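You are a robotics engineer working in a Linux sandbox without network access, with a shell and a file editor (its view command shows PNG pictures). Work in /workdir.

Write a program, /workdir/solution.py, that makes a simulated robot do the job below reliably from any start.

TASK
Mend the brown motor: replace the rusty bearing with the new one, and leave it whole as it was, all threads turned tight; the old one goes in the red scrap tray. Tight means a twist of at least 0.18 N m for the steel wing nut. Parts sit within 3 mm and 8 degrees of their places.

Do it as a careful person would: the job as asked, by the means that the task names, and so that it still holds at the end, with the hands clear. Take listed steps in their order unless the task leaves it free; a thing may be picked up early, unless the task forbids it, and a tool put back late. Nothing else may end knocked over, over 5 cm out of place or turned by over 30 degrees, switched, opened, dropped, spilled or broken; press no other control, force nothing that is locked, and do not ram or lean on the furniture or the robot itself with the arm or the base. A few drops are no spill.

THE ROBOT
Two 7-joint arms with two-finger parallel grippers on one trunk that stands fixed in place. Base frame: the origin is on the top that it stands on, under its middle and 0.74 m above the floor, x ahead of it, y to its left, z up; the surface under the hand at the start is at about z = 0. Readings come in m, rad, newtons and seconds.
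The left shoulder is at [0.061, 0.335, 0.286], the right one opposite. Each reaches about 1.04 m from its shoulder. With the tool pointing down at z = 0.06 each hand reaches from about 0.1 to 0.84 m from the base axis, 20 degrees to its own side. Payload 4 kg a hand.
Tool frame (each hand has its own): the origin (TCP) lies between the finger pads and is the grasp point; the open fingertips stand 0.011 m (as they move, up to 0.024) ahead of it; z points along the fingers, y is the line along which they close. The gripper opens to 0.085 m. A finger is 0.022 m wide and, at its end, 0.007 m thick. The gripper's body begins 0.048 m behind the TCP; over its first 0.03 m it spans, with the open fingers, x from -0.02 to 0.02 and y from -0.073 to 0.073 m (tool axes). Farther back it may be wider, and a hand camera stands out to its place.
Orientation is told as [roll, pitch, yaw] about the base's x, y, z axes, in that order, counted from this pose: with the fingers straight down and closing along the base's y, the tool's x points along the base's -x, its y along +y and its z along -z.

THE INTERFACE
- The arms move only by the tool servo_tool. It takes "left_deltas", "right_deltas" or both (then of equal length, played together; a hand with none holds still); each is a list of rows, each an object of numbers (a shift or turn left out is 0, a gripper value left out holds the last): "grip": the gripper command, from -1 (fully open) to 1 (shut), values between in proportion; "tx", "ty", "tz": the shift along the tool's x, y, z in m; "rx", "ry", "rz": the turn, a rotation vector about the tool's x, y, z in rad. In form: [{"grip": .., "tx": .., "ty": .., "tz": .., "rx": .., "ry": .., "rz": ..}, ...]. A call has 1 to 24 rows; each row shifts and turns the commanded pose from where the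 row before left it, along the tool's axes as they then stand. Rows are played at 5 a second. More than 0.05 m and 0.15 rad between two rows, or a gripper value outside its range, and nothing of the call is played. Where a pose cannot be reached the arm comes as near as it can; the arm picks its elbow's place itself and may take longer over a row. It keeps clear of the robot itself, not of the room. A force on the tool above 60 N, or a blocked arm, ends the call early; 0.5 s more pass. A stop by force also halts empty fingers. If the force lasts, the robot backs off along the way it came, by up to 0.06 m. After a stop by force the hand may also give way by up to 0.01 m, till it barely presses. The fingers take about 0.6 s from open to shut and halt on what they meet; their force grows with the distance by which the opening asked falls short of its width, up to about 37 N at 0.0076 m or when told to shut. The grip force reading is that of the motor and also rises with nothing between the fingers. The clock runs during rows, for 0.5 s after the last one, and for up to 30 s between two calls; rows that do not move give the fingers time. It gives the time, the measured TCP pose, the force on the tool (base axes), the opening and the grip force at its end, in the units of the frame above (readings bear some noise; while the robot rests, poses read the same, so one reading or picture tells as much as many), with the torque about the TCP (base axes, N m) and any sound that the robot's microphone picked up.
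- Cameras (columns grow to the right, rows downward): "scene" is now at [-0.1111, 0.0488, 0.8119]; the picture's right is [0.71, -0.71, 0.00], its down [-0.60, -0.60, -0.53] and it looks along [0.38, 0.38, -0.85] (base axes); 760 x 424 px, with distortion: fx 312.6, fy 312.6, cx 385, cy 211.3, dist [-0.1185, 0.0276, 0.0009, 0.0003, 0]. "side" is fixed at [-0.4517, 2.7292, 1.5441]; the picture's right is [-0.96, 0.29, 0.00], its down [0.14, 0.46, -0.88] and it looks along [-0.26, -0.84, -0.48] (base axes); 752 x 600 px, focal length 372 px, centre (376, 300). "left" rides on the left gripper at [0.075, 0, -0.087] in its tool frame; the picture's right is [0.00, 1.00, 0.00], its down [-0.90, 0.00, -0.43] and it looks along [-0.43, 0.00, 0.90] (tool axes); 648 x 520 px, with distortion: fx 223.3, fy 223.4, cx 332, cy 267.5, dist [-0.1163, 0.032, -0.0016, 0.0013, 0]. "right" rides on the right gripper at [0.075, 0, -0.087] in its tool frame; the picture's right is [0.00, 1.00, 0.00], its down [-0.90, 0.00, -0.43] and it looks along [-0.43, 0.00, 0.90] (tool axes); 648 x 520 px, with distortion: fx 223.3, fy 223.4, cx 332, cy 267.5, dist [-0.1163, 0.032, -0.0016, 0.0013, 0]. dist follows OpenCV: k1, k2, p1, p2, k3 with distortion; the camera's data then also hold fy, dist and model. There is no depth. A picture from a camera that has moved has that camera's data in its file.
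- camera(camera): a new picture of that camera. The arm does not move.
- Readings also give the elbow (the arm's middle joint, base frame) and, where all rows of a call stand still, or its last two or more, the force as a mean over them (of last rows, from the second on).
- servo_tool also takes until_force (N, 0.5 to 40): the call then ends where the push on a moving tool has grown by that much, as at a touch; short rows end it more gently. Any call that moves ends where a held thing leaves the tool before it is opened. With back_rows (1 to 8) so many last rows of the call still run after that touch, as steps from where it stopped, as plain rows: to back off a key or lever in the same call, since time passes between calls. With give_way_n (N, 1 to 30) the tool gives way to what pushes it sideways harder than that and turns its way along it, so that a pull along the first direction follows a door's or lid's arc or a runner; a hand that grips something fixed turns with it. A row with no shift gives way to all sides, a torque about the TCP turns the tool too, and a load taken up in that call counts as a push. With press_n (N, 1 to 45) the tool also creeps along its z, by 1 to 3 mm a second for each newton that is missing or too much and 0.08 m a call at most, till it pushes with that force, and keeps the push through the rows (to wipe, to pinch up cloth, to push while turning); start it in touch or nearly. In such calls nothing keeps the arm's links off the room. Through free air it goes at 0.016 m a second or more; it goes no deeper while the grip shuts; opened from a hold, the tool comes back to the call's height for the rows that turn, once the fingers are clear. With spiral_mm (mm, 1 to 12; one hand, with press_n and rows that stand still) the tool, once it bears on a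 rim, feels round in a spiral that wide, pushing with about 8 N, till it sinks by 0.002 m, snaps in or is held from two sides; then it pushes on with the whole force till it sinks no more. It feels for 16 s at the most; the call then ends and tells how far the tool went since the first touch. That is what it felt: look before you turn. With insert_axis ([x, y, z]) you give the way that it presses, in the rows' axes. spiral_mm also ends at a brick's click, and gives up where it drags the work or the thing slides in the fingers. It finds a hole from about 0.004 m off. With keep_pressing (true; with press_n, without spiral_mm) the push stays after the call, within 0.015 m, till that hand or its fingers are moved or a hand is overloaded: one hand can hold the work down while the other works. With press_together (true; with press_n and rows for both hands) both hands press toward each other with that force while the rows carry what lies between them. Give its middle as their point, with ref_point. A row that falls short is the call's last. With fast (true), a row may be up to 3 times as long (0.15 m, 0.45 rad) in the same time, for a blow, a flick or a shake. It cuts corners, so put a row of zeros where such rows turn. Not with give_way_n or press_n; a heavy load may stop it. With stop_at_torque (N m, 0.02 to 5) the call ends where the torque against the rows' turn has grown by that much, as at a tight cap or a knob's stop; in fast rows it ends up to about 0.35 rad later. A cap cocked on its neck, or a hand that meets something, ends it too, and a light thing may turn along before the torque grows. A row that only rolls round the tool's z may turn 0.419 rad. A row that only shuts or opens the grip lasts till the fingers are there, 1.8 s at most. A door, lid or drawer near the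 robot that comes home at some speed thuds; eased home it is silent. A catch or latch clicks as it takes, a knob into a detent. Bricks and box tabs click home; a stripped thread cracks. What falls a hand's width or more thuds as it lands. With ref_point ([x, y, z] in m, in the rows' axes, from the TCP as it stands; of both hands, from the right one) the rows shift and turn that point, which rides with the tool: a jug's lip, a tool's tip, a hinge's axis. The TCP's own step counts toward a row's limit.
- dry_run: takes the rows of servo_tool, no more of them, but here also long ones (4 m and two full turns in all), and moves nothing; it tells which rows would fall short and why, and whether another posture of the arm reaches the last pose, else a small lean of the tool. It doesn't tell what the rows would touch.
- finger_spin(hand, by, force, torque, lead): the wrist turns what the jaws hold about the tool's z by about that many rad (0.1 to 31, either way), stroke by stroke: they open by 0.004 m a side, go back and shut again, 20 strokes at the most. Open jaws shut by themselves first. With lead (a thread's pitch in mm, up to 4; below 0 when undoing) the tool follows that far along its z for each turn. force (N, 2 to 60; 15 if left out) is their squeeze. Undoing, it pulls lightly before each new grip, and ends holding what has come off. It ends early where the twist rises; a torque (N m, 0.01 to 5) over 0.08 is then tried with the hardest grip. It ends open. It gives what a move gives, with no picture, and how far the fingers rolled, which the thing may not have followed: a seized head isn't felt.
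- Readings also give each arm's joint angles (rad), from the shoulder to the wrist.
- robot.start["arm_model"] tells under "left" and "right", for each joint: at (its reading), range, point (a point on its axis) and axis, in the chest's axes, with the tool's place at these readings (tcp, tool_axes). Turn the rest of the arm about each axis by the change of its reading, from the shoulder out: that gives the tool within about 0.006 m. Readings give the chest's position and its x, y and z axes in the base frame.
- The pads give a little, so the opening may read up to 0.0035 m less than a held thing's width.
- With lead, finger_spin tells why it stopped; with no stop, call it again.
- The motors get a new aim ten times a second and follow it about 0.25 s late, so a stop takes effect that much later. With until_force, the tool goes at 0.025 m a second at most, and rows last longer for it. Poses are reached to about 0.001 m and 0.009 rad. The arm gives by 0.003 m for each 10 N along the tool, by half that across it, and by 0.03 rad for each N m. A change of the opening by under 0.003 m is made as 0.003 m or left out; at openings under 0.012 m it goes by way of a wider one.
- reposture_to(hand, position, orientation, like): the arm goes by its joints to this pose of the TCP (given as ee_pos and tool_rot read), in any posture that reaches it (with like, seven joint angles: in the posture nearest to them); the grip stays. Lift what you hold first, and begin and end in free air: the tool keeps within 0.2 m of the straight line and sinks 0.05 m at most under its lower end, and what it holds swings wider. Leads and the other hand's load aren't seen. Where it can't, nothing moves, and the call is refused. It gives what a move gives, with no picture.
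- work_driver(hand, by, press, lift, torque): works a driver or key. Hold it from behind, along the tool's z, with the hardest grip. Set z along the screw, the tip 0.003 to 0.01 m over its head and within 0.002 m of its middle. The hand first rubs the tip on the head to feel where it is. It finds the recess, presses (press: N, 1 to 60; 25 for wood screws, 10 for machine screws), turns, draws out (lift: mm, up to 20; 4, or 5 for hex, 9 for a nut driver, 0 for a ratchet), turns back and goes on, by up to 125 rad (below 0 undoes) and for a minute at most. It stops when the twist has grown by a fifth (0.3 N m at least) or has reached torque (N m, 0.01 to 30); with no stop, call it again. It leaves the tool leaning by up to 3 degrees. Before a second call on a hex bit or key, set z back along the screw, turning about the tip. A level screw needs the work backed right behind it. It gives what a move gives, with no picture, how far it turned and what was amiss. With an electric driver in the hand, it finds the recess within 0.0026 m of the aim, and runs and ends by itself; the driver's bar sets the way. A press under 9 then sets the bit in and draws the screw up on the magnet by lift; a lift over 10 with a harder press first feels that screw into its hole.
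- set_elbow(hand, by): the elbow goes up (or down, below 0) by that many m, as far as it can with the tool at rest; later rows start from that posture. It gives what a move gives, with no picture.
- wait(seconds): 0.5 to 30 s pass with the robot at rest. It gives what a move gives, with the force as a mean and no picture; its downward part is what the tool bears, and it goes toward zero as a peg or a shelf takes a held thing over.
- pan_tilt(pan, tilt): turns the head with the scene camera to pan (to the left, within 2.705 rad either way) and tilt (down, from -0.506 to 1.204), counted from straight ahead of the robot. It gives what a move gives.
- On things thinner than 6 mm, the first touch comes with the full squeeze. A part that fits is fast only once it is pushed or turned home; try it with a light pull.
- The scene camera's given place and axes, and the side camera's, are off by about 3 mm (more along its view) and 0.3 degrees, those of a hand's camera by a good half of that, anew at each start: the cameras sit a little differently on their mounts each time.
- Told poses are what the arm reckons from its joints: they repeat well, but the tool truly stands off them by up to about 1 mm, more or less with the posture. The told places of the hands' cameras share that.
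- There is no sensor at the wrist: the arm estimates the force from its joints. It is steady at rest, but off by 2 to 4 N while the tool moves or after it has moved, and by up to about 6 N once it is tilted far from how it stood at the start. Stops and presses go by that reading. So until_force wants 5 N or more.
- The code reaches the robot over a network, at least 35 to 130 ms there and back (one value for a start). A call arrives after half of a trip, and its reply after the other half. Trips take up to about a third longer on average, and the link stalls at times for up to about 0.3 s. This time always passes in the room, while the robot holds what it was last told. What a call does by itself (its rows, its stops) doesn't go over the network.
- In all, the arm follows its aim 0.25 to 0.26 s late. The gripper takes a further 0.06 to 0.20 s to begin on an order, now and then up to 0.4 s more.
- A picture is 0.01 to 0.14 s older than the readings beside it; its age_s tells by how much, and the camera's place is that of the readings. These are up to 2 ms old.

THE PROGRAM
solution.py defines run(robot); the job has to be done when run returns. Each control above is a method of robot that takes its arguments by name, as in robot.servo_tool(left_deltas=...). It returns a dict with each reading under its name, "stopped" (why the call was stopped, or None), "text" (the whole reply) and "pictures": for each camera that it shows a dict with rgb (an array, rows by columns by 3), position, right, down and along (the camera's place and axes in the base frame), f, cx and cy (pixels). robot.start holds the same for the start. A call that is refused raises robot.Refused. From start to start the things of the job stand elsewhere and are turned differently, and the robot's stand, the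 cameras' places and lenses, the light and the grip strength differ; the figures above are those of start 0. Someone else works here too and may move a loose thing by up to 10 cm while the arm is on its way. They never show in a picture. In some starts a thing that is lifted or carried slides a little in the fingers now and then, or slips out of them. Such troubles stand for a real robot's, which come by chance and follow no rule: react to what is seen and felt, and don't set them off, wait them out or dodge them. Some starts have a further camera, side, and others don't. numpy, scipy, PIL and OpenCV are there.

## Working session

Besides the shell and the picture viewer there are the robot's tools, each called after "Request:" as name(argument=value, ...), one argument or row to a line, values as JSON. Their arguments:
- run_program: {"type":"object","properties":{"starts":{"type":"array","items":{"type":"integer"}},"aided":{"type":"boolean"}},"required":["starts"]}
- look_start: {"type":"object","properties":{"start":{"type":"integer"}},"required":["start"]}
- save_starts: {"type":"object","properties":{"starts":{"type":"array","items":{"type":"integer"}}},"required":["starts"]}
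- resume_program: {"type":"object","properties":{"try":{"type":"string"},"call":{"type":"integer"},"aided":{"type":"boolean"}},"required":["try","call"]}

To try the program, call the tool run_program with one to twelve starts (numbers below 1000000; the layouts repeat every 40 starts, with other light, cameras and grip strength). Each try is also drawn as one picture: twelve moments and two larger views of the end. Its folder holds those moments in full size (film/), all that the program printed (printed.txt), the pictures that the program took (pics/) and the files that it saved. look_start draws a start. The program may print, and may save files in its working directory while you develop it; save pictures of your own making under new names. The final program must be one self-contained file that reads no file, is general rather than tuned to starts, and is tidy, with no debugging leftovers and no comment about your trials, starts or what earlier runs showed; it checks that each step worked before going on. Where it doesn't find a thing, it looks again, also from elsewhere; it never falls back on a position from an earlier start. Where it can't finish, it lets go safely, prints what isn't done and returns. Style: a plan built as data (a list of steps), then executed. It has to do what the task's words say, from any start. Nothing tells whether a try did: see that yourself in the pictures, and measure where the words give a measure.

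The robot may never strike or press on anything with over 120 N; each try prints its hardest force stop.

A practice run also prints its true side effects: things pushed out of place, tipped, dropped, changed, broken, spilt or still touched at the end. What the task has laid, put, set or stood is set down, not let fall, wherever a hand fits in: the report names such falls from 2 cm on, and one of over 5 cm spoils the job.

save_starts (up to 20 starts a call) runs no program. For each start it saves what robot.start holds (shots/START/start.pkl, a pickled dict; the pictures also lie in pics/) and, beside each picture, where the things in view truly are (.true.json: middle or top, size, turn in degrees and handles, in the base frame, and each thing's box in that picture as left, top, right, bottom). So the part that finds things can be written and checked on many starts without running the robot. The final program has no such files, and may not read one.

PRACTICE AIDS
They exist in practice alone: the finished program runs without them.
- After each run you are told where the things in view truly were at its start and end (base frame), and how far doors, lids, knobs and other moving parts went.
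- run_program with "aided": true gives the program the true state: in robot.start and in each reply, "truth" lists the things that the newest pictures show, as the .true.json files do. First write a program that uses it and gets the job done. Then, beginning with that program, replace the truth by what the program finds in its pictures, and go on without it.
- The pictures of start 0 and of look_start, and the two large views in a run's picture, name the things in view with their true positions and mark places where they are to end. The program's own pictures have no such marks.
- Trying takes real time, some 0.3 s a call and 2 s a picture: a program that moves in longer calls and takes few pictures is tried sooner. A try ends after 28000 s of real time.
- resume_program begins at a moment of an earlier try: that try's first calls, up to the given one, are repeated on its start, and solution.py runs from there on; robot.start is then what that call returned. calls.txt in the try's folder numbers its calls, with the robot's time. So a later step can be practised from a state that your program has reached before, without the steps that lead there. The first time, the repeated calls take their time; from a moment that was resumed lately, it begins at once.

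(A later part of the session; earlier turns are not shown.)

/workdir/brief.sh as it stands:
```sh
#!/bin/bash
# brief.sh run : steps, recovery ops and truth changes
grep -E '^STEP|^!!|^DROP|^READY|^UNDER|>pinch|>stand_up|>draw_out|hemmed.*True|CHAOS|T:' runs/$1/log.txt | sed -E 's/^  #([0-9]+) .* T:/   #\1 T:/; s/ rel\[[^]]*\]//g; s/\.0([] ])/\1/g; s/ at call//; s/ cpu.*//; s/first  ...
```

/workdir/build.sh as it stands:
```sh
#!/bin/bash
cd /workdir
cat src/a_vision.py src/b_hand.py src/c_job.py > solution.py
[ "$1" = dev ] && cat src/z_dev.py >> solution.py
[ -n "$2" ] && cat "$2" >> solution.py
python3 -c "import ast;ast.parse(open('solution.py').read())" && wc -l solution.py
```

Request:
run_program(
  starts=[200,201,202,203,204,205,206,207,208,209,211,215],
  aided=true,
)

```text
start 200: the program ran to its end; ended at 1241 s after 599 calls; force stops 0; side effects: none; picture: runs/028_start200/film.png
truly, at the start (base frame, m): new bearing middle [0.321, 0.605, 0.015], turned 77.0 degrees; motor top cover middle [0.484, 0.555, 0.072], turned -135.0 degrees; cream canopy middle [0.484, 0.555, 0.108], turned -135.0 degrees; steel wing nut middle [0.546, 0.494, 0.06], turned -135.0 degrees; steel wing nut middle [0.507, 0.639, 0.06], turned -135.0 degrees; steel wing nut middle [0.401, 0.533, 0.06], turned -135.0 degrees; red scrap tray top [0.226, 0.417, 0.013], turned -135.0 degrees; blue work t-shirt middle [0.258, 0.078, 0.044], its own corners (two of the hem, then the upper outer ends) [[0.186, 0.139, 0.003], [0.278, 0.084, 0.002], [0.113, 0.047, 0.012], [0.252, 0.168, 0.001]], the middle of its top edge [0.313, -0.021, 0.004], 12% lying open; red scrap tray middle [0.226, 0.417, 0.02], turned -135.0 degrees; bright starting coil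 middle [0.152, -0.11, 0.034], turned -45.0 degrees; dark running coil middle [0.103, -0.06, 0.034], turned -45.0 degrees; dark running coil middle [0.117, -0.145, 0.034], turned -45.0 degrees
truly, at the end (base frame, m): motor top cover middle [0.483, 0.555, 0.072], turned -136.0 degrees; cream canopy middle [0.483, 0.555, 0.108], turned -136.0 degrees; steel wing nut middle [0.543, 0.493, 0.06], turned 151.0 degrees; steel wing nut middle [0.507, 0.639, 0.06], turned 156.0 degrees; steel wing nut middle [0.399, 0.534, 0.06], turned 140.0 degrees; rusty bearing middle [0.228, 0.421, 0.019], turned -150.0 degrees; red scrap tray top [0.226, 0.417, 0.013], turned -135.0 degrees; ceiling fan motor middle [0.483, 0.555, 0.071], turned -136.0 degrees; ceiling fan job board middle [0.495, 0.545, 0.016], turned -135.0 degrees; blue work t-shirt middle [0.258, 0.078, 0.044], its own corners (two of the hem, then the upper outer ends) [[0.186, 0.139, 0.003], [0.278, 0.084, 0.002], [0.113, 0.047, 0.012], [0.252, 0.168, 0.001]], the middle of its top edge [0.313, -0.021, 0.004], 12% lying open; ceiling fan leaflet middle [0.687, 0.331, 0.133], turned -136.0 degrees; red scrap tray middle [0.226, 0.417, 0.02], turned -135.0 degrees; bright starting coil middle [0.152, -0.11, 0.034], turned -45.0 degrees; dark running coil middle [0.103, -0.06, 0.034], turned -45.0 degrees; dark running coil middle [0.117, -0.145, 0.034], turned -45.0 degrees
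The motor is mended.

start 201: the program ran to its end; ended at 1243 s after 585 calls; force stops 0; side effects: none; picture: runs/028_start201/film.png
truly, at the start (base frame, m): new bearing middle [0.424, 0.399, 0.015], turned -91.0 degrees; motor top cover middle [0.484, 0.555, 0.072], turned -135.0 degrees; cream canopy middle [0.484, 0.555, 0.108], turned -135.0 degrees; steel wing nut middle [0.546, 0.494, 0.06], turned -135.0 degrees; steel wing nut middle [0.507, 0.639, 0.06], turned -135.0 degrees; steel wing nut middle [0.401, 0.533, 0.06], turned -135.0 degrees; red scrap tray top [0.279, 0.416, 0.013], turned 13.0 degrees; blue work t-shirt middle [0.258, 0.078, 0.044], its own corners (two of the hem, then the upper outer ends) [[0.186, 0.139, 0.003], [0.278, 0.084, 0.002], [0.113, 0.047, 0.012], [0.252, 0.168, 0.001]], the middle of its top edge [0.313, -0.021, 0.004], 12% lying open; bright starting coil middle [0.152, -0.11, 0.034], turned -45.0 degrees; ceiling fan motor middle [0.484, 0.555, 0.071], turned -135.0 degrees; dark running coil middle [0.103, -0.06, 0.034], turned -45.0 degrees; dark running coil middle [0.117, -0.145, 0.034], turned -45.0 degrees; ceiling fan job board middle [0.495, 0.544, 0.016], turned -135.0 degrees; red scrap tray middle [0.279, 0.416, 0.02], turned 13.0 degrees; bright starting coil middle [0.081, -0.18, 0.034], turned -45.0 degrees
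truly, at the end (base frame, m): motor top cover middle [0.483, 0.554, 0.072], turned -135.0 degrees; cream canopy middle [0.483, 0.554, 0.108], turned -137.0 degrees; steel wing nut middle [0.544, 0.493, 0.06], turned -46.0 degrees; steel wing nut middle [0.505, 0.637, 0.06], turned 134.0 degrees; steel wing nut middle [0.399, 0.531, 0.06], turned 128.0 degrees; rusty bearing middle [0.283, 0.419, 0.019], turned -124.0 degrees; red scrap tray top [0.278, 0.416, 0.013], turned 13.0 degrees; ceiling fan motor middle [0.483, 0.554, 0.071], turned -135.0 degrees; ceiling fan job board middle [0.495, 0.544, 0.016], turned -135.0 degrees; blue work t-shirt middle [0.258, 0.078, 0.044], its own corners (two of the hem, then the upper outer ends) [[0.186, 0.139, 0.003], [0.278, 0.084, 0.002], [0.113, 0.047, 0.012], [0.252, 0.168, 0.001]], the middle of its top edge [0.313, -0.021, 0.004], 12% lying open; red scrap tray middle [0.278, 0.416, 0.02], turned 13.0 degrees; bright starting coil middle [0.152, -0.11, 0.034], turned -45.0 degrees; dark running coil middle [0.103, -0.06, 0.034], turned -45.0 degrees; ceiling fan leaflet middle [0.73, 0.314, 0.133], turned -146.0 degrees; dark running coil middle [0.117, -0.145, 0.034], turned -45.0 degrees; bright starting coil middle [0.067, -0.095, 0.034], turned -45.0 degrees
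The motor is mended.

start 202: the program ran to its end; ended at 1313 s after 648 calls; force stops 0; side effects: none; picture: runs/028_start202/film.png
truly, at the start (base frame, m): new bearing middle [0.323, 0.518, 0.019], turned 135.0 degrees; motor top cover middle [0.484, 0.555, 0.072], turned -135.0 degrees; cream canopy middle [0.484, 0.555, 0.108], turned -135.0 degrees; steel wing nut middle [0.546, 0.494, 0.06], turned -135.0 degrees; steel wing nut middle [0.401, 0.533, 0.06], turned -135.0 degrees; red scrap tray top [0.226, 0.417, 0.013], turned -135.0 degrees; blue work t-shirt middle [0.258, 0.079, 0.044], its own corners (two of the hem, then the upper outer ends) [[0.186, 0.139, 0.003], [0.278, 0.084, 0.002], [0.113, 0.047, 0.012], [0.251, 0.169, 0.001]], the middle of its top edge [0.313, -0.021, 0.004], 12% lying open; bright starting coil middle [0.152, -0.11, 0.034], turned -45.0 degrees; dark running coil middle [0.103, -0.06, 0.034], turned -45.0 degrees; red scrap tray middle [0.226, 0.417, 0.02], turned -135.0 degrees; dark running coil middle [0.117, -0.145, 0.034], turned -45.0 degrees; bright starting coil middle [0.067, -0.095, 0.034], turned -45.0 degrees; ceiling fan motor middle [0.484, 0.555, 0.071], turned -135.0 degrees
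truly, at the end (base frame, m): motor top cover middle [0.483, 0.557, 0.072], turned -137.0 degrees; cream canopy middle [0.483, 0.557, 0.108], turned -137.0 degrees; steel wing nut middle [0.542, 0.493, 0.06], turned 135.0 degrees; steel wing nut middle [0.508, 0.639, 0.06], turned -69.0 degrees; steel wing nut middle [0.398, 0.537, 0.06], turned 143.0 degrees; rusty bearing middle [0.231, 0.42, 0.019], turned -113.0 degrees; red scrap tray top [0.226, 0.418, 0.013], turned -135.0 degrees; ceiling fan motor middle [0.483, 0.556, 0.071], turned -137.0 degrees; ceiling fan job board middle [0.495, 0.545, 0.016], turned -135.0 degrees; blue work t-shirt middle [0.258, 0.079, 0.044], its own corners (two of the hem, then the upper outer ends) [[0.186, 0.139, 0.003], [0.278, 0.084, 0.002], [0.113, 0.047, 0.012], [0.251, 0.169, 0.001]], the middle of its top edge [0.313, -0.021, 0.004], 12% lying open; red scrap tray middle [0.226, 0.418, 0.02], turned -135.0 degrees; bright starting coil middle [0.152, -0.11, 0.034], turned -45.0 degrees; dark running coil middle [0.103, -0.06, 0.034], turned -45.0 degrees; ceiling fan leaflet middle [0.74, 0.325, 0.133], turned -146.0 degrees; dark running coil middle [0.117, -0.145, 0.034], turned -45.0 degrees; bright starting coil middle [0.067, -0.095, 0.034], turned -45.0 degrees
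The motor is mended.

start 203: the program ran to its end; ended at 1398 s after 665 calls; force stops 0; side effects: none; picture: runs/028_start203/film.png
truly, at the start (base frame, m): new bearing middle [0.357, 0.457, 0.015], turned -147.0 degrees; motor top cover middle [0.484, 0.555, 0.072], turned -135.0 degrees; cream canopy middle [0.484, 0.555, 0.108], turned -135.0 degrees; steel wing nut middle [0.546, 0.494, 0.06], turned -135.0 degrees; steel wing nut middle [0.507, 0.639, 0.06], turned -135.0 degrees; steel wing nut middle [0.401, 0.533, 0.06], turned -135.0 degrees; red scrap tray top [0.221, 0.472, 0.013], turned -148.0 degrees; blue work t-shirt middle [0.258, 0.078, 0.044], its own corners (two of the hem, then the upper outer ends) [[0.186, 0.139, 0.003], [0.278, 0.084, 0.002], [0.113, 0.047, 0.012], [0.252, 0.168, 0.001]], the middle of its top edge [0.313, -0.021, 0.004], 12% lying open; ceiling fan motor middle [0.484, 0.555, 0.071], turned -135.0 degrees; bright starting coil middle [0.152, -0.11, 0.034], turned -45.0 degrees; ceiling fan job board middle [0.495, 0.544, 0.016], turned -135.0 degrees; red scrap tray middle [0.221, 0.472, 0.02], turned -148.0 degrees; dark running coil middle [0.103, -0.06, 0.034], turned -45.0 degrees; dark running coil middle [0.117, -0.145, 0.034], turned -45.0 degrees
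truly, at the end (base frame, m): motor top cover middle [0.483, 0.556, 0.072], turned -135.0 degrees; cream canopy middle [0.483, 0.556, 0.108], turned -140.0 degrees; steel wing nut middle [0.544, 0.495, 0.06], turned 119.0 degrees; steel wing nut middle [0.506, 0.639, 0.06], turned 139.0 degrees; steel wing nut middle [0.4, 0.533, 0.06], turned 131.0 degrees; rusty bearing middle [0.228, 0.481, 0.019], turned -103.0 degrees; red scrap tray top [0.221, 0.472, 0.013], turned -148.0 degrees; ceiling fan motor middle [0.483, 0.556, 0.071], turned -135.0 degrees; ceiling fan job board middle [0.495, 0.545, 0.016], turned -135.0 degrees; blue work t-shirt middle [0.258, 0.078, 0.044], its own corners (two of the hem, then the upper outer ends) [[0.186, 0.139, 0.003], [0.278, 0.084, 0.002], [0.113, 0.047, 0.012], [0.252, 0.168, 0.001]], the middle of its top edge [0.313, -0.021, 0.004], 12% lying open; red scrap tray middle [0.221, 0.472, 0.02], turned -148.0 degrees; ceiling fan leaflet middle [0.753, 0.355, 0.133], turned -141.0 degrees; bright starting coil middle [0.152, -0.11, 0.034], turned -45.0 degrees; dark running coil middle [0.103, -0.06, 0.034], turned -45.0 degrees; dark running coil middle [0.117, -0.145, 0.034], turned -45.0 degrees
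set the third wing nut on its stud: the fingers missed the third wing nut
set the third wing nut on its stud: stopped in row 4 (left hand): the held thing left the tool; the commanded 
freeing the hand: the third wing nut slipped out
The motor is mended.

start 204: the program ran to its end; ended at 1280 s after 620 calls; force stops 0; side effects: none; picture: runs/028_start204/film.png
truly, at the start (base frame, m): new bearing middle [0.397, 0.454, 0.015], turned -143.0 degrees; motor top cover middle [0.484, 0.555, 0.072], turned -135.0 degrees; cream canopy middle [0.484, 0.555, 0.108], turned -135.0 degrees; steel wing nut middle [0.546, 0.494, 0.06], turned -135.0 degrees; steel wing nut middle [0.507, 0.639, 0.06], turned -135.0 degrees; steel wing nut middle [0.401, 0.533, 0.06], turned -135.0 degrees; red scrap tray top [0.226, 0.417, 0.013], turned -135.0 degrees; blue work t-shirt middle [0.258, 0.078, 0.044], its own corners (two of the hem, then the upper outer ends) [[0.186, 0.139, 0.003], [0.278, 0.084, 0.002], [0.113, 0.047, 0.012], [0.252, 0.168, 0.001]], the middle of its top edge [0.313, -0.021, 0.004], 12% lying open; ceiling fan motor middle [0.484, 0.555, 0.071], turned -135.0 degrees; bright starting coil middle [0.152, -0.11, 0.034], turned -45.0 degrees; ceiling fan job board middle [0.495, 0.544, 0.016], turned -135.0 degrees; dark running coil middle [0.103, -0.06, 0.034], turned -45.0 degrees; red scrap tray middle [0.226, 0.417, 0.02], turned -135.0 degrees; dark running coil middle [0.117, -0.145, 0.034], turned -45.0 degrees; bright starting coil middle [0.067, -0.095, 0.034], turned -45.0 degrees
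truly, at the end (base frame, m): motor top cover middle [0.483, 0.556, 0.072], turned -135.0 degrees; cream canopy middle [0.483, 0.555, 0.108], turned -137.0 degrees; steel wing nut middle [0.544, 0.493, 0.06], turned 101.0 degrees; steel wing nut middle [0.505, 0.638, 0.06], turned 102.0 degrees; steel wing nut middle [0.399, 0.532, 0.06], turned 102.0 degrees; rusty bearing middle [0.228, 0.421, 0.019], turned -118.0 degrees; red scrap tray top [0.226, 0.417, 0.013], turned -135.0 degrees; ceiling fan motor middle [0.483, 0.555, 0.071], turned -135.0 degrees; ceiling fan job board middle [0.495, 0.544, 0.016], turned -135.0 degrees; blue work t-shirt middle [0.258, 0.078, 0.044], its own corners (two of the hem, then the upper outer ends) [[0.186, 0.139, 0.003], [0.278, 0.084, 0.002], [0.113, 0.047, 0.012], [0.252, 0.168, 0.001]], the middle of its top edge [0.313, -0.021, 0.004], 12% lying open; red scrap tray middle [0.226, 0.417, 0.02], turned -135.0 degrees; bright starting coil middle [0.152, -0.11, 0.034], turned -45.0 degrees; ceiling fan leaflet middle [0.714, 0.293, 0.133], turned -145.0 degrees; dark running coil middle [0.103, -0.06, 0.034], turned -45.0 degrees; dark running coil middle [0.117, -0.145, 0.034], turned -45.0 degrees; bright starting coil middle [0.067, -0.095, 0.034], turned -45.0 degrees
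The motor is mended.

start 205: the program ran to its end; ended at 1355 s after 650 calls; force stops 0; side effects: none; picture: runs/028_start205/film.png
truly, at the start (base frame, m): new bearing middle [0.324, 0.588, 0.015], turned 131.0 degrees; motor top cover middle [0.484, 0.555, 0.072], turned -135.0 degrees; cream canopy middle [0.484, 0.555, 0.108], turned -135.0 degrees; steel wing nut middle [0.546, 0.494, 0.06], turned -135.0 degrees; steel wing nut middle [0.507, 0.639, 0.06], turned -135.0 degrees; steel wing nut middle [0.401, 0.533, 0.06], turned -135.0 degrees; red scrap tray top [0.318, 0.408, 0.013], turned 65.0 degrees; blue work t-shirt middle [0.258, 0.078, 0.044], its own corners (two of the hem, then the upper outer ends) [[0.186, 0.139, 0.003], [0.278, 0.084, 0.002], [0.113, 0.047, 0.012], [0.252, 0.168, 0.001]], the middle of its top edge [0.313, -0.021, 0.004], 12% lying open; ceiling fan motor middle [0.484, 0.555, 0.071], turned -135.0 degrees; red scrap tray middle [0.318, 0.408, 0.02], turned 65.0 degrees; ceiling fan job board middle [0.495, 0.544, 0.016], turned -135.0 degrees; bright starting coil middle [0.152, -0.11, 0.034], turned -45.0 degrees; dark running coil middle [0.103, -0.06, 0.034], turned -45.0 degrees; dark running coil middle [0.117, -0.145, 0.034], turned -45.0 degrees; bright starting coil middle [0.067, -0.095, 0.034], turned -45.0 degrees; ceiling fan leaflet middle [0.729, 0.337, 0.133], turned -138.0 degrees
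truly, at the end (base frame, m): motor top cover middle [0.484, 0.555, 0.072], turned -137.0 degrees; cream canopy middle [0.484, 0.555, 0.108], turned -137.0 degrees; steel wing nut middle [0.543, 0.492, 0.06], turned 115.0 degrees; steel wing nut middle [0.508, 0.638, 0.06], turned 103.0 degrees; steel wing nut middle [0.399, 0.535, 0.06], turned 112.0 degrees; rusty bearing middle [0.326, 0.409, 0.019], turned -120.0 degrees; red scrap tray top [0.318, 0.408, 0.013], turned 65.0 degrees; ceiling fan motor middle [0.483, 0.555, 0.071], turned -137.0 degrees; ceiling fan job board middle [0.495, 0.544, 0.016], turned -135.0 degrees; blue work t-shirt middle [0.258, 0.078, 0.044], its own corners (two of the hem, then the upper outer ends) [[0.186, 0.139, 0.003], [0.278, 0.084, 0.002], [0.113, 0.047, 0.012], [0.252, 0.168, 0.001]], the middle of its top edge [0.313, -0.021, 0.004], 12% lying open; red scrap tray middle [0.318, 0.408, 0.02], turned 65.0 degrees; bright starting coil middle [0.152, -0.11, 0.034], turned -45.0 degrees; dark running coil middle [0.103, -0.06, 0.034], turned -45.0 degrees; ceiling fan leaflet middle [0.729, 0.337, 0.133], turned -138.0 degrees; dark running coil middle [0.117, -0.145, 0.034], turned -45.0 degrees; bright starting coil middle [0.067, -0.095, 0.034], turned -45.0 degrees
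fit the new bearing: the fingers missed the new bearing
The motor is mended.

start 206: the program ran to its end; ended at 1311 s after 646 calls; force stops 0; side effects: none; picture: runs/028_start206/film.png
truly, at the start (base frame, m): new bearing middle [0.248, 0.53, 0.015], turned -78.0 degrees; motor top cover middle [0.484, 0.555, 0.072], turned -135.0 degrees; cream canopy middle [0.484, 0.555, 0.108], turned -135.0 degrees; steel wing nut middle [0.546, 0.494, 0.06], turned -135.0 degrees; steel wing nut middle [0.507, 0.639, 0.06], turned -135.0 degrees; steel wing nut middle [0.401, 0.533, 0.06], turned -135.0 degrees; red scrap tray top [0.226, 0.417, 0.013], turned -135.0 degrees; blue work t-shirt middle [0.258, 0.078, 0.044], its own corners (two of the hem, then the upper outer ends) [[0.186, 0.139, 0.003], [0.278, 0.084, 0.002], [0.113, 0.047, 0.012], [0.252, 0.168, 0.001]], the middle of its top edge [0.313, -0.021, 0.004], 12% lying open; ceiling fan motor middle [0.484, 0.555, 0.071], turned -135.0 degrees; ceiling fan job board middle [0.495, 0.544, 0.016], turned -135.0 degrees; bright starting coil middle [0.152, -0.11, 0.034], turned -45.0 degrees; red scrap tray middle [0.226, 0.417, 0.02], turned -135.0 degrees; dark running coil middle [0.103, -0.06, 0.034], turned -45.0 degrees
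truly, at the end (base frame, m): new bearing middle [0.484, 0.555, 0.074], turned -79.0 degrees; motor top cover middle [0.484, 0.555, 0.072], turned -135.0 degrees; cream canopy middle [0.485, 0.556, 0.108], turned -136.0 degrees; steel wing nut middle [0.545, 0.494, 0.06], turned 115.0 degrees; steel wing nut middle [0.507, 0.638, 0.06], turned 113.0 degrees; steel wing nut middle [0.401, 0.533, 0.06], turned 130.0 degrees; rusty bearing middle [0.23, 0.418, 0.019], turned -110.0 degrees; red scrap tray top [0.227, 0.417, 0.013], turned -135.0 degrees; ceiling fan motor middle [0.484, 0.555, 0.071], turned -135.0 degrees; ceiling fan job board middle [0.495, 0.544, 0.016], turned -135.0 degrees; blue work t-shirt middle [0.258, 0.078, 0.044], its own corners (two of the hem, then the upper outer ends) [[0.186, 0.139, 0.003], [0.278, 0.084, 0.002], [0.113, 0.047, 0.012], [0.252, 0.168, 0.001]], the middle of its top edge [0.313, -0.021, 0.004], 12% lying open; red scrap tray middle [0.227, 0.417, 0.02], turned -135.0 degrees; ceiling fan leaflet middle [0.728, 0.371, 0.133], turned -135.0 degrees; bright starting coil middle [0.152, -0.11, 0.034], turned -45.0 degrees; dark running coil middle [0.103, -0.06, 0.034], turned -45.0 degrees
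The motor is mended.

start 207: the program ran to its end; ended at 1297 s after 614 calls; force stops 0; side effects: none; picture: runs/028_start207/film.png
truly, at the start (base frame, m): new bearing middle [0.344, 0.435, 0.015], turned 0.0 degrees; motor top cover middle [0.484, 0.555, 0.072], turned -135.0 degrees; cream canopy middle [0.484, 0.555, 0.108], turned -135.0 degrees; steel wing nut middle [0.546, 0.494, 0.06], turned -135.0 degrees; steel wing nut middle [0.507, 0.639, 0.06], turned -135.0 degrees; steel wing nut middle [0.401, 0.533, 0.06], turned -135.0 degrees; red scrap tray top [0.226, 0.417, 0.013], turned -135.0 degrees; ceiling fan motor middle [0.484, 0.555, 0.071], turned -135.0 degrees; blue work t-shirt middle [0.258, 0.078, 0.044], its own corners (two of the hem, then the upper outer ends) [[0.186, 0.139, 0.003], [0.278, 0.084, 0.002], [0.113, 0.047, 0.012], [0.252, 0.168, 0.001]], the middle of its top edge [0.313, -0.021, 0.004], 12% lying open; ceiling fan job board middle [0.495, 0.544, 0.016], turned -135.0 degrees; red scrap tray middle [0.226, 0.417, 0.02], turned -135.0 degrees; bright starting coil middle [0.152, -0.11, 0.034], turned -45.0 degrees; dark running coil middle [0.103, -0.06, 0.034], turned -45.0 degrees
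truly, at the end (base frame, m): motor top cover middle [0.483, 0.555, 0.072], turned -136.0 degrees; cream canopy middle [0.484, 0.554, 0.108], turned -138.0 degrees; steel wing nut middle [0.543, 0.492, 0.06], turned 117.0 degrees; steel wing nut middle [0.507, 0.637, 0.06], turned 126.0 degrees; steel wing nut middle [0.399, 0.534, 0.06], turned 120.0 degrees; rusty bearing middle [0.234, 0.42, 0.019], turned -114.0 degrees; red scrap tray top [0.226, 0.417, 0.013], turned -135.0 degrees; ceiling fan motor middle [0.483, 0.554, 0.071], turned -136.0 degrees; ceiling fan job board middle [0.495, 0.544, 0.016], turned -135.0 degrees; blue work t-shirt middle [0.258, 0.078, 0.044], its own corners (two of the hem, then the upper outer ends) [[0.186, 0.139, 0.003], [0.278, 0.084, 0.002], [0.113, 0.047, 0.012], [0.252, 0.168, 0.001]], the middle of its top edge [0.313, -0.021, 0.004], 12% lying open; red scrap tray middle [0.226, 0.417, 0.02], turned -135.0 degrees; ceiling fan leaflet middle [0.763, 0.348, 0.133], turned -134.0 degrees; bright starting coil middle [0.152, -0.11, 0.034], turned -45.0 degrees; dark running coil middle [0.103, -0.06, 0.034], turned -45.0 degrees
The motor is mended.

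start 208: the program ran to its end; ended at 1320 s after 655 calls; force stops 0; side effects: none; picture: runs/028_start208/film.png
truly, at the start (base frame, m): new bearing middle [0.545, 0.412, 0.015], turned -161.0 degrees; motor top cover middle [0.484, 0.555, 0.072], turned -135.0 degrees; cream canopy middle [0.484, 0.555, 0.108], turned -135.0 degrees; steel wing nut middle [0.546, 0.494, 0.06], turned -135.0 degrees; steel wing nut middle [0.507, 0.639, 0.06], turned -135.0 degrees; steel wing nut middle [0.401, 0.533, 0.06], turned -135.0 degrees; red scrap tray top [0.247, 0.445, 0.013], turned -126.0 degrees; ceiling fan motor middle [0.484, 0.555, 0.071], turned -135.0 degrees; ceiling fan job board middle [0.495, 0.544, 0.016], turned -135.0 degrees; blue work t-shirt middle [0.258, 0.078, 0.044], its own corners (two of the hem, then the upper outer ends) [[0.186, 0.139, 0.003], [0.278, 0.084, 0.002], [0.113, 0.047, 0.012], [0.252, 0.168, 0.001]], the middle of its top edge [0.313, -0.021, 0.004], 12% lying open; red scrap tray middle [0.247, 0.445, 0.02], turned -126.0 degrees; bright starting coil middle [0.152, -0.11, 0.034], turned -45.0 degrees; ceiling fan leaflet middle [0.757, 0.346, 0.133], turned -143.0 degrees; dark running coil middle [0.103, -0.06, 0.034], turned -45.0 degrees
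truly, at the end (base frame, m): new bearing middle [0.484, 0.555, 0.074], turned -156.0 degrees; motor top cover middle [0.484, 0.555, 0.072], turned -137.0 degrees; cream canopy middle [0.484, 0.555, 0.108], turned -136.0 degrees; steel wing nut middle [0.543, 0.492, 0.06], turned 128.0 degrees; steel wing nut middle [0.508, 0.638, 0.06], turned 120.0 degrees; steel wing nut middle [0.4, 0.534, 0.06], turned 121.0 degrees; rusty bearing middle [0.25, 0.446, 0.019], turned -113.0 degrees; red scrap tray top [0.247, 0.445, 0.013], turned -126.0 degrees; ceiling fan motor middle [0.484, 0.555, 0.071], turned -136.0 degrees; ceiling fan job board middle [0.495, 0.544, 0.016], turned -135.0 degrees; red scrap tray middle [0.247, 0.445, 0.02], turned -126.0 degrees; blue work t-shirt middle [0.258, 0.078, 0.044], its own corners (two of the hem, then the upper outer ends) [[0.186, 0.139, 0.003], [0.278, 0.084, 0.002], [0.113, 0.047, 0.012], [0.252, 0.168, 0.001]], the middle of its top edge [0.313, -0.021, 0.004], 12% lying open; ceiling fan leaflet middle [0.757, 0.346, 0.133], turned -143.0 degrees; bright starting coil middle [0.152, -0.11, 0.034], turned -45.0 degrees; dark running coil middle [0.103, -0.06, 0.034], turned -45.0 degrees
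set the second wing nut on its stud: the fingers missed the second wing nut
The motor is mended.

start 209: the program ran to its end; ended at 1239 s after 585 calls; force stops 0; side effects: none; picture: runs/028_start209/film.png
truly, at the start (base frame, m): new bearing middle [0.265, 0.544, 0.015], turned 115.0 degrees; motor top cover middle [0.484, 0.555, 0.072], turned -135.0 degrees; cream canopy middle [0.484, 0.555, 0.108], turned -135.0 degrees; steel wing nut middle [0.546, 0.494, 0.06], turned -135.0 degrees; steel wing nut middle [0.507, 0.639, 0.06], turned -135.0 degrees; steel wing nut middle [0.401, 0.533, 0.06], turned -135.0 degrees; red scrap tray top [0.226, 0.417, 0.013], turned -135.0 degrees; blue work t-shirt middle [0.258, 0.078, 0.044], its own corners (two of the hem, then the upper outer ends) [[0.186, 0.139, 0.003], [0.278, 0.084, 0.002], [0.113, 0.047, 0.012], [0.252, 0.168, 0.001]], the middle of its top edge [0.313, -0.021, 0.004], 12% lying open; bright starting coil middle [0.152, -0.11, 0.034], turned -45.0 degrees; dark running coil middle [0.103, -0.06, 0.034], turned -45.0 degrees; ceiling fan motor middle [0.484, 0.555, 0.071], turned -135.0 degrees; dark running coil middle [0.117, -0.145, 0.034], turned -45.0 degrees; bright starting coil middle [0.067, -0.095, 0.034], turned -45.0 degrees; ceiling fan job board middle [0.495, 0.544, 0.016], turned -135.0 degrees; red scrap tray middle [0.226, 0.417, 0.02], turned -135.0 degrees
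truly, at the end (base frame, m): motor top cover middle [0.484, 0.554, 0.072], turned -136.0 degrees; cream canopy middle [0.483, 0.554, 0.108], turned -138.0 degrees; steel wing nut middle [0.544, 0.492, 0.06], turned 124.0 degrees; steel wing nut middle [0.507, 0.637, 0.06], turned 131.0 degrees; steel wing nut middle [0.4, 0.533, 0.06], turned 108.0 degrees; rusty bearing middle [0.235, 0.42, 0.019], turned -114.0 degrees; red scrap tray top [0.227, 0.417, 0.013], turned -135.0 degrees; ceiling fan motor middle [0.483, 0.554, 0.071], turned -136.0 degrees; ceiling fan job board middle [0.495, 0.544, 0.016], turned -135.0 degrees; blue work t-shirt middle [0.258, 0.078, 0.044], its own corners (two of the hem, then the upper outer ends) [[0.186, 0.139, 0.003], [0.278, 0.084, 0.002], [0.113, 0.047, 0.012], [0.252, 0.168, 0.001]], the middle of its top edge [0.313, -0.021, 0.004], 12% lying open; red scrap tray middle [0.227, 0.417, 0.02], turned -135.0 degrees; bright starting coil middle [0.152, -0.11, 0.034], turned -45.0 degrees; ceiling fan leaflet middle [0.719, 0.326, 0.133], turned -128.0 degrees; dark running coil middle [0.103, -0.06, 0.034], turned -45.0 degrees; dark running coil middle [0.117, -0.145, 0.034], turned -45.0 degrees; bright starting coil middle [0.067, -0.095, 0.034], turned -45.0 degrees
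The motor is mended.

start 211: the program ran to its end; ended at 1316 s after 634 calls; force stops 0; side effects: none; picture: runs/028_start211/film.png
truly, at the start (base frame, m): new bearing middle [0.366, 0.522, 0.015], turned -122.0 degrees; motor top cover middle [0.52, 0.59, 0.072], turned -135.0 degrees; cream canopy middle [0.52, 0.59, 0.108], turned -135.0 degrees; steel wing nut middle [0.581, 0.529, 0.06], turned -135.0 degrees; steel wing nut middle [0.542, 0.674, 0.06], turned -135.0 degrees; steel wing nut middle [0.436, 0.568, 0.06], turned -135.0 degrees; red scrap tray top [0.262, 0.452, 0.013], turned -135.0 degrees; blue work t-shirt middle [0.293, 0.114, 0.044], its own corners (two of the hem, then the upper outer ends) [[0.222, 0.174, 0.003], [0.313, 0.119, 0.002], [0.148, 0.083, 0.012], [0.287, 0.204, 0.001]], the middle of its top edge [0.348, 0.014, 0.004], 12% lying open; red scrap tray middle [0.262, 0.452, 0.02], turned -135.0 degrees; ceiling fan motor middle [0.52, 0.59, 0.071], turned -135.0 degrees; ceiling fan job board middle [0.53, 0.58, 0.016], turned -135.0 degrees; bright starting coil middle [0.187, -0.074, 0.034], turned -45.0 degrees; dark running coil middle [0.138, -0.025, 0.034], turned -45.0 degrees; dark running coil middle [0.152, -0.11, 0.034], turned -45.0 degrees; bright starting coil middle [0.103, -0.06, 0.034], turned -45.0 degrees
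truly, at the end (base frame, m): motor top cover middle [0.519, 0.591, 0.072], turned -136.0 degrees; cream canopy middle [0.52, 0.59, 0.108], turned -142.0 degrees; steel wing nut middle [0.579, 0.528, 0.06], turned 113.0 degrees; steel wing nut middle [0.543, 0.673, 0.06], turned 108.0 degrees; steel wing nut middle [0.435, 0.569, 0.06], turned 119.0 degrees; rusty bearing middle [0.269, 0.457, 0.019], turned -115.0 degrees; red scrap tray top [0.262, 0.452, 0.013], turned -135.0 degrees; ceiling fan motor middle [0.519, 0.59, 0.071], turned -136.0 degrees; ceiling fan job board middle [0.53, 0.58, 0.016], turned -135.0 degrees; blue work t-shirt middle [0.293, 0.114, 0.044], its own corners (two of the hem, then the upper outer ends) [[0.222, 0.174, 0.003], [0.313, 0.119, 0.002], [0.148, 0.083, 0.012], [0.287, 0.204, 0.001]], the middle of its top edge [0.348, 0.014, 0.004], 12% lying open; red scrap tray middle [0.262, 0.452, 0.02], turned -135.0 degrees; bright starting coil middle [0.187, -0.074, 0.034], turned -45.0 degrees; ceiling fan leaflet middle [0.775, 0.349, 0.133], turned -133.0 degrees; dark running coil middle [0.138, -0.025, 0.034], turned -45.0 degrees; dark running coil middle [0.152, -0.11, 0.034], turned -45.0 degrees; bright starting coil middle [0.103, -0.06, 0.034], turned -45.0 degrees
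The motor is mended.

start 215: the program ran to its end; ended at 1304 s after 637 calls; force stops 0; side effects: none; picture: runs/028_start215/film.png
truly, at the start (base frame, m): new bearing middle [0.554, 0.414, 0.015], turned 85.0 degrees; motor top cover middle [0.449, 0.52, 0.072], turned -135.0 degrees; cream canopy middle [0.449, 0.52, 0.108], turned -135.0 degrees; steel wing nut middle [0.51, 0.458, 0.06], turned -135.0 degrees; steel wing nut middle [0.472, 0.603, 0.06], turned -135.0 degrees; steel wing nut middle [0.366, 0.497, 0.06], turned -135.0 degrees; red scrap tray top [0.29, 0.366, 0.013], turned -133.0 degrees; blue work t-shirt middle [0.222, 0.043, 0.044], its own corners (two of the hem, then the upper outer ends) [[0.151, 0.104, 0.003], [0.243, 0.049, 0.002], [0.077, 0.012, 0.012], [0.216, 0.133, 0.001]], the middle of its top edge [0.277, -0.056, 0.004], 12% lying open; ceiling fan motor middle [0.449, 0.52, 0.071], turned -135.0 degrees; ceiling fan job board middle [0.46, 0.509, 0.016], turned -135.0 degrees; red scrap tray middle [0.29, 0.366, 0.02], turned -133.0 degrees; bright starting coil middle [0.117, -0.145, 0.034], turned -45.0 degrees; dark running coil middle [0.067, -0.095, 0.034], turned -45.0 degrees
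truly, at the end (base frame, m): new bearing middle [0.448, 0.519, 0.074], turned 84.0 degrees; motor top cover middle [0.448, 0.519, 0.072], turned -135.0 degrees; cream canopy middle [0.449, 0.52, 0.108], turned -138.0 degrees; steel wing nut middle [0.509, 0.458, 0.06], turned 132.0 degrees; steel wing nut middle [0.471, 0.603, 0.06], turned 124.0 degrees; steel wing nut middle [0.365, 0.497, 0.06], turned 151.0 degrees; rusty bearing middle [0.295, 0.367, 0.019], turned -129.0 degrees; red scrap tray top [0.29, 0.366, 0.013], turned -133.0 degrees; ceiling fan motor middle [0.448, 0.519, 0.071], turned -135.0 degrees; ceiling fan job board middle [0.46, 0.509, 0.016], turned -135.0 degrees; red scrap tray middle [0.29, 0.366, 0.02], turned -133.0 degrees; blue work t-shirt middle [0.222, 0.043, 0.044], its own corners (two of the hem, then the upper outer ends) [[0.151, 0.104, 0.003], [0.243, 0.049, 0.002], [0.077, 0.012, 0.012], [0.216, 0.133, 0.001]], the middle of its top edge [0.277, -0.056, 0.004], 12% lying open; ceiling fan leaflet middle [0.681, 0.281, 0.133], turned -140.0 degrees; bright starting coil middle [0.117, -0.145, 0.034], turned -45.0 degrees; dark running coil middle [0.067, -0.095, 0.034], turned -45.0 degrees
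take the canopy off: the canopy slipped out
The motor is mended.
```

```bash
cd /workdir && ls -d runs/028* | wc -l && cmp <(cat src/a_vision.py src/b_hand.py src/c_job.py src/z_dev.py) solution.py && echo "solution = dev build"; for r in 028_start200 028_start203 028_start215; do echo == $r; grep -A4 '>lay_down' runs/$r/log.txt | grep -E 'until_|>lay' | sed -E 's/ J[-0-9.,]+//' | cut -c1-170; done; echo; ./brief.sh 028_start215 150 | head -20; ./brief.sh 028_start203 150 | tail -22
```

```text
12
solution = dev build
== 028_start200
 >lay_down [634.4 663.3 9.0] 3.9010
  #48 74s 10r until_=6 [633.8 663.5 42.1] r2,-2,-2.386 F-0,1,0 M0.10 o52.4  
 >lay_down [552.4 707.3 9.0] 3.9010
  #102 210s 10r until_=6 [552.4 707.6 34.3] r-5,-2,-2.382 F-1,-0,0 M-0.02 o12.0  
 >lay_down [358.4 481.3 9.0] 3.9010
  #152 338s 10r until_=6 [358.3 481.6 34.7] r2,-3,-2.389 F-1,0,1 M-0.11 o12.0  
 >lay_down [652.4 573.3 9.0] 3.9010
  #199 463s 10r until_=6 [651.4 573.0 34.2] r0,-2,-2.382 F-2,1,0 M0.04 o12.0  
 >lay_down [402.4 349.3 9.0] 3.9010
  #222 500s 11r until_=6 [401.1 349.7 61.9] r-5,-3,-2.384 F-0,1,-2 M0.06 o44.8  
 >lay_down [231.4 422.0 13.0] 3.6468
  #249 541s 12r until_=6 [230.6 423.1 39.3] r-4,-222,-2.635 F-0,0,6 M-0.13 o33.6  
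== 028_start203
 >lay_down [580.5 716.8 9.0] -3.0720
  #47 76s 10r until_=6 [580.5 716.6 41.6] r-2,0,-3.072 F-2,0,-1 M0.03 o53.2  
 >lay_down [492.5 716.8 9.0] -3.0720
  #101 214s 10r until_=6 [491.9 715.9 34.6] r-3,-2,-3.068 F-2,0,-1 M0.10 o12.1  
 >lay_down [490.5 400.8 9.0] -3.0720
  #151 349s 10r until_=6 [490.0 400.8 33.8] r-3,-3,-3.075 F-1,-1,-1 M0.10 o12.1  
 >lay_down [634.5 566.8 9.0] -3.0720
  #199 476s 10r until_=6 [634.5 567.0 34.8] r0,-2,-3.075 F-1,0,-1 M0.10 o12.1  
 >lay_down [372.5 322.8 9.0] -3.0720
  #223 518s 10r until_=6 [371.9 323.1 60.9] r-2,-3,-3.075 F-1,-2,-3 M0.10 o44.4 TOUCH 
 >lay_down [230.1 478.6 13.0] -2.4451
  #250 560s 11r until_=6 [229.5 480.9 38.1] r-5,-108,-2.447 F-3,1,0 M0.09 o33.7 TOUCH 
 >lay_down [632.5 630.8 9.0] -3.0720
  #521 1106s 13r until_=6 [633.3 630.0 37.1] r4,2,-3.077 F-2,-3,2 M0.11 o12.8  
== 028_start215
 >lay_down [432.6 327.6 9.0] -3.0980
  #47 71s 10r until_=6 [433.6 327.4 55.2] r2,2,-3.095 F-0,1,-0 M-0.13 o45.2 stopped in row 5 (left hand): the held thing left the tool; the commanded pose is now the   T:
  #48 73s 8r until_=6 [433.7 326.6 54.5] r4,2,-3.095 F-1,0,2 M-0.09 o45.2 TOUCH 
 >lay_down [358.6 253.6 9.0] -3.0980
  #68 106s 10r until_=6 [359.4 253.4 41.4] r2,2,-3.094 F1,1,2 M0.08 o52.1  
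 >lay_down [476.6 679.6 9.0] -3.0980
  #122 241s 10r until_=6 [475.9 679.5 33.5] r-3,-2,-3.102 F0,-0,0 M0.06 o12.2  
 >lay_down [428.6 347.6 9.0] -3.0980
  #174 370s 10r until_=6 [429.1 347.9 33.8] r-5,0,-3.100 F-0,-1,-1 M0.05 o12.9  
 >lay_down [600.6 499.6 9.0] -3.0980
  #223 496s 10r until_=6 [600.8 499.1 34.3] r0,2,-3.100 F0,-1,-0 M0.02 o12.9  
 >lay_down [632.6 641.6 9.0] -3.0980
  #246 533s 10r until_=6 [634.1 641.9 65.1] r0,2,-3.100 F-0,-2,-0 M0.06 o44.5  
 >lay_down [296.8 366.8 13.0] -3.0108
  #272 576s 11r until_=6 [296.4 366.7 38.0] r4,-57,-3.012 F0,1,0 M0.06 o34.6  

STEP find the motor 0
STEP take the canopy off 33
   #47 T:crecan[435 324 21]t0y-142
!! take the canopy off: the canopy slipped out
STEP take the nut off 76
STEP take the second wing nut off 124
   #149 T:ceimot[449 520 71]t0y-134
STEP take the third wing nut off 176
STEP make room for the cover 225
STEP take the cover off 232
   #245 T:motcov[633 642 47]t0y-137
STEP lay the rusty bearing in the red tray 254
   #271 T:rusbea[295 366 37]t4y-129
   #273 T:rusbea[295 367 19]t0y-129
STEP see that it lies there 274
STEP fit the new bearing 277
STEP put the cover back 344
STEP set the nut on its stud 385
STEP turn the nut tight 406
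STEP set the second wing nut on its stud 454
STEP turn the nut tight 367
   #403 T:ceimot[483 556 71]t0y-136
STEP set the second wing nut on its stud 409
STEP turn the second wing nut tight 432
   #460 T:ceimot[483 556 71]t0y-135
STEP set the third wing nut on its stud 476
   #489 T:stenut[590 513 18]t0y141
   #490 T:stenut[581 504 18]t0y143
!! set the third wing nut on its stud: the fingers missed the third wing nut
 >draw_out third wing nut P([579.3 503.9 9] t0.0@0 s1.02 h53)
 >pinch third wing nut P([579.3 503.9 9] t0.0@0 s1.02 h53) -3.6358 0.5000 [1.3 -0.7 0]
   #519 T:stenut[596 499 60]t15y171
   #520 T:stenut[640 631 42]t29y173
   #522 T:stenut[645 631 18]t0y172
   #538 T:stenut[625 605 18]t0y150
!! set the third wing nut on its stud: stopped in row 4 (left hand): the held thing left the tool; the commanded pose is now the measured one
!! freeing the hand: the third wing nut slipped out
STEP turn the third wing nut tight 572
STEP put the canopy back 618
   #653 T:crecan[484 556 139]t5y-137
   #654 T:crecan[483 556 108]t1y-140
!! The motor is mended.
```

View /workdir/runs/028_start203/film.png

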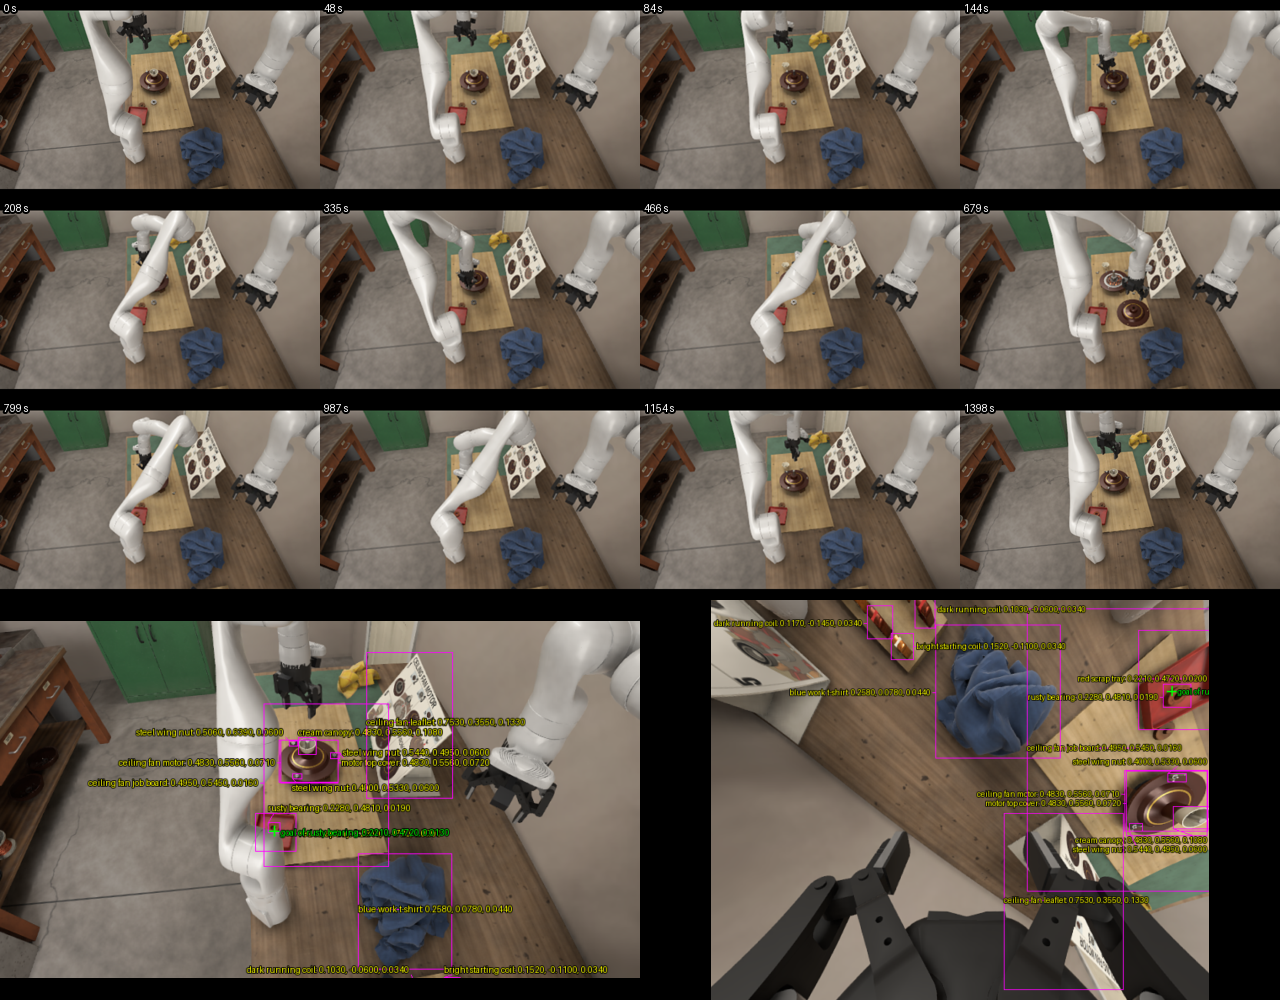

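```bash
cd /workdir && ./build.sh dev dev/chaos.py
```

```text
1711 solution.py
```

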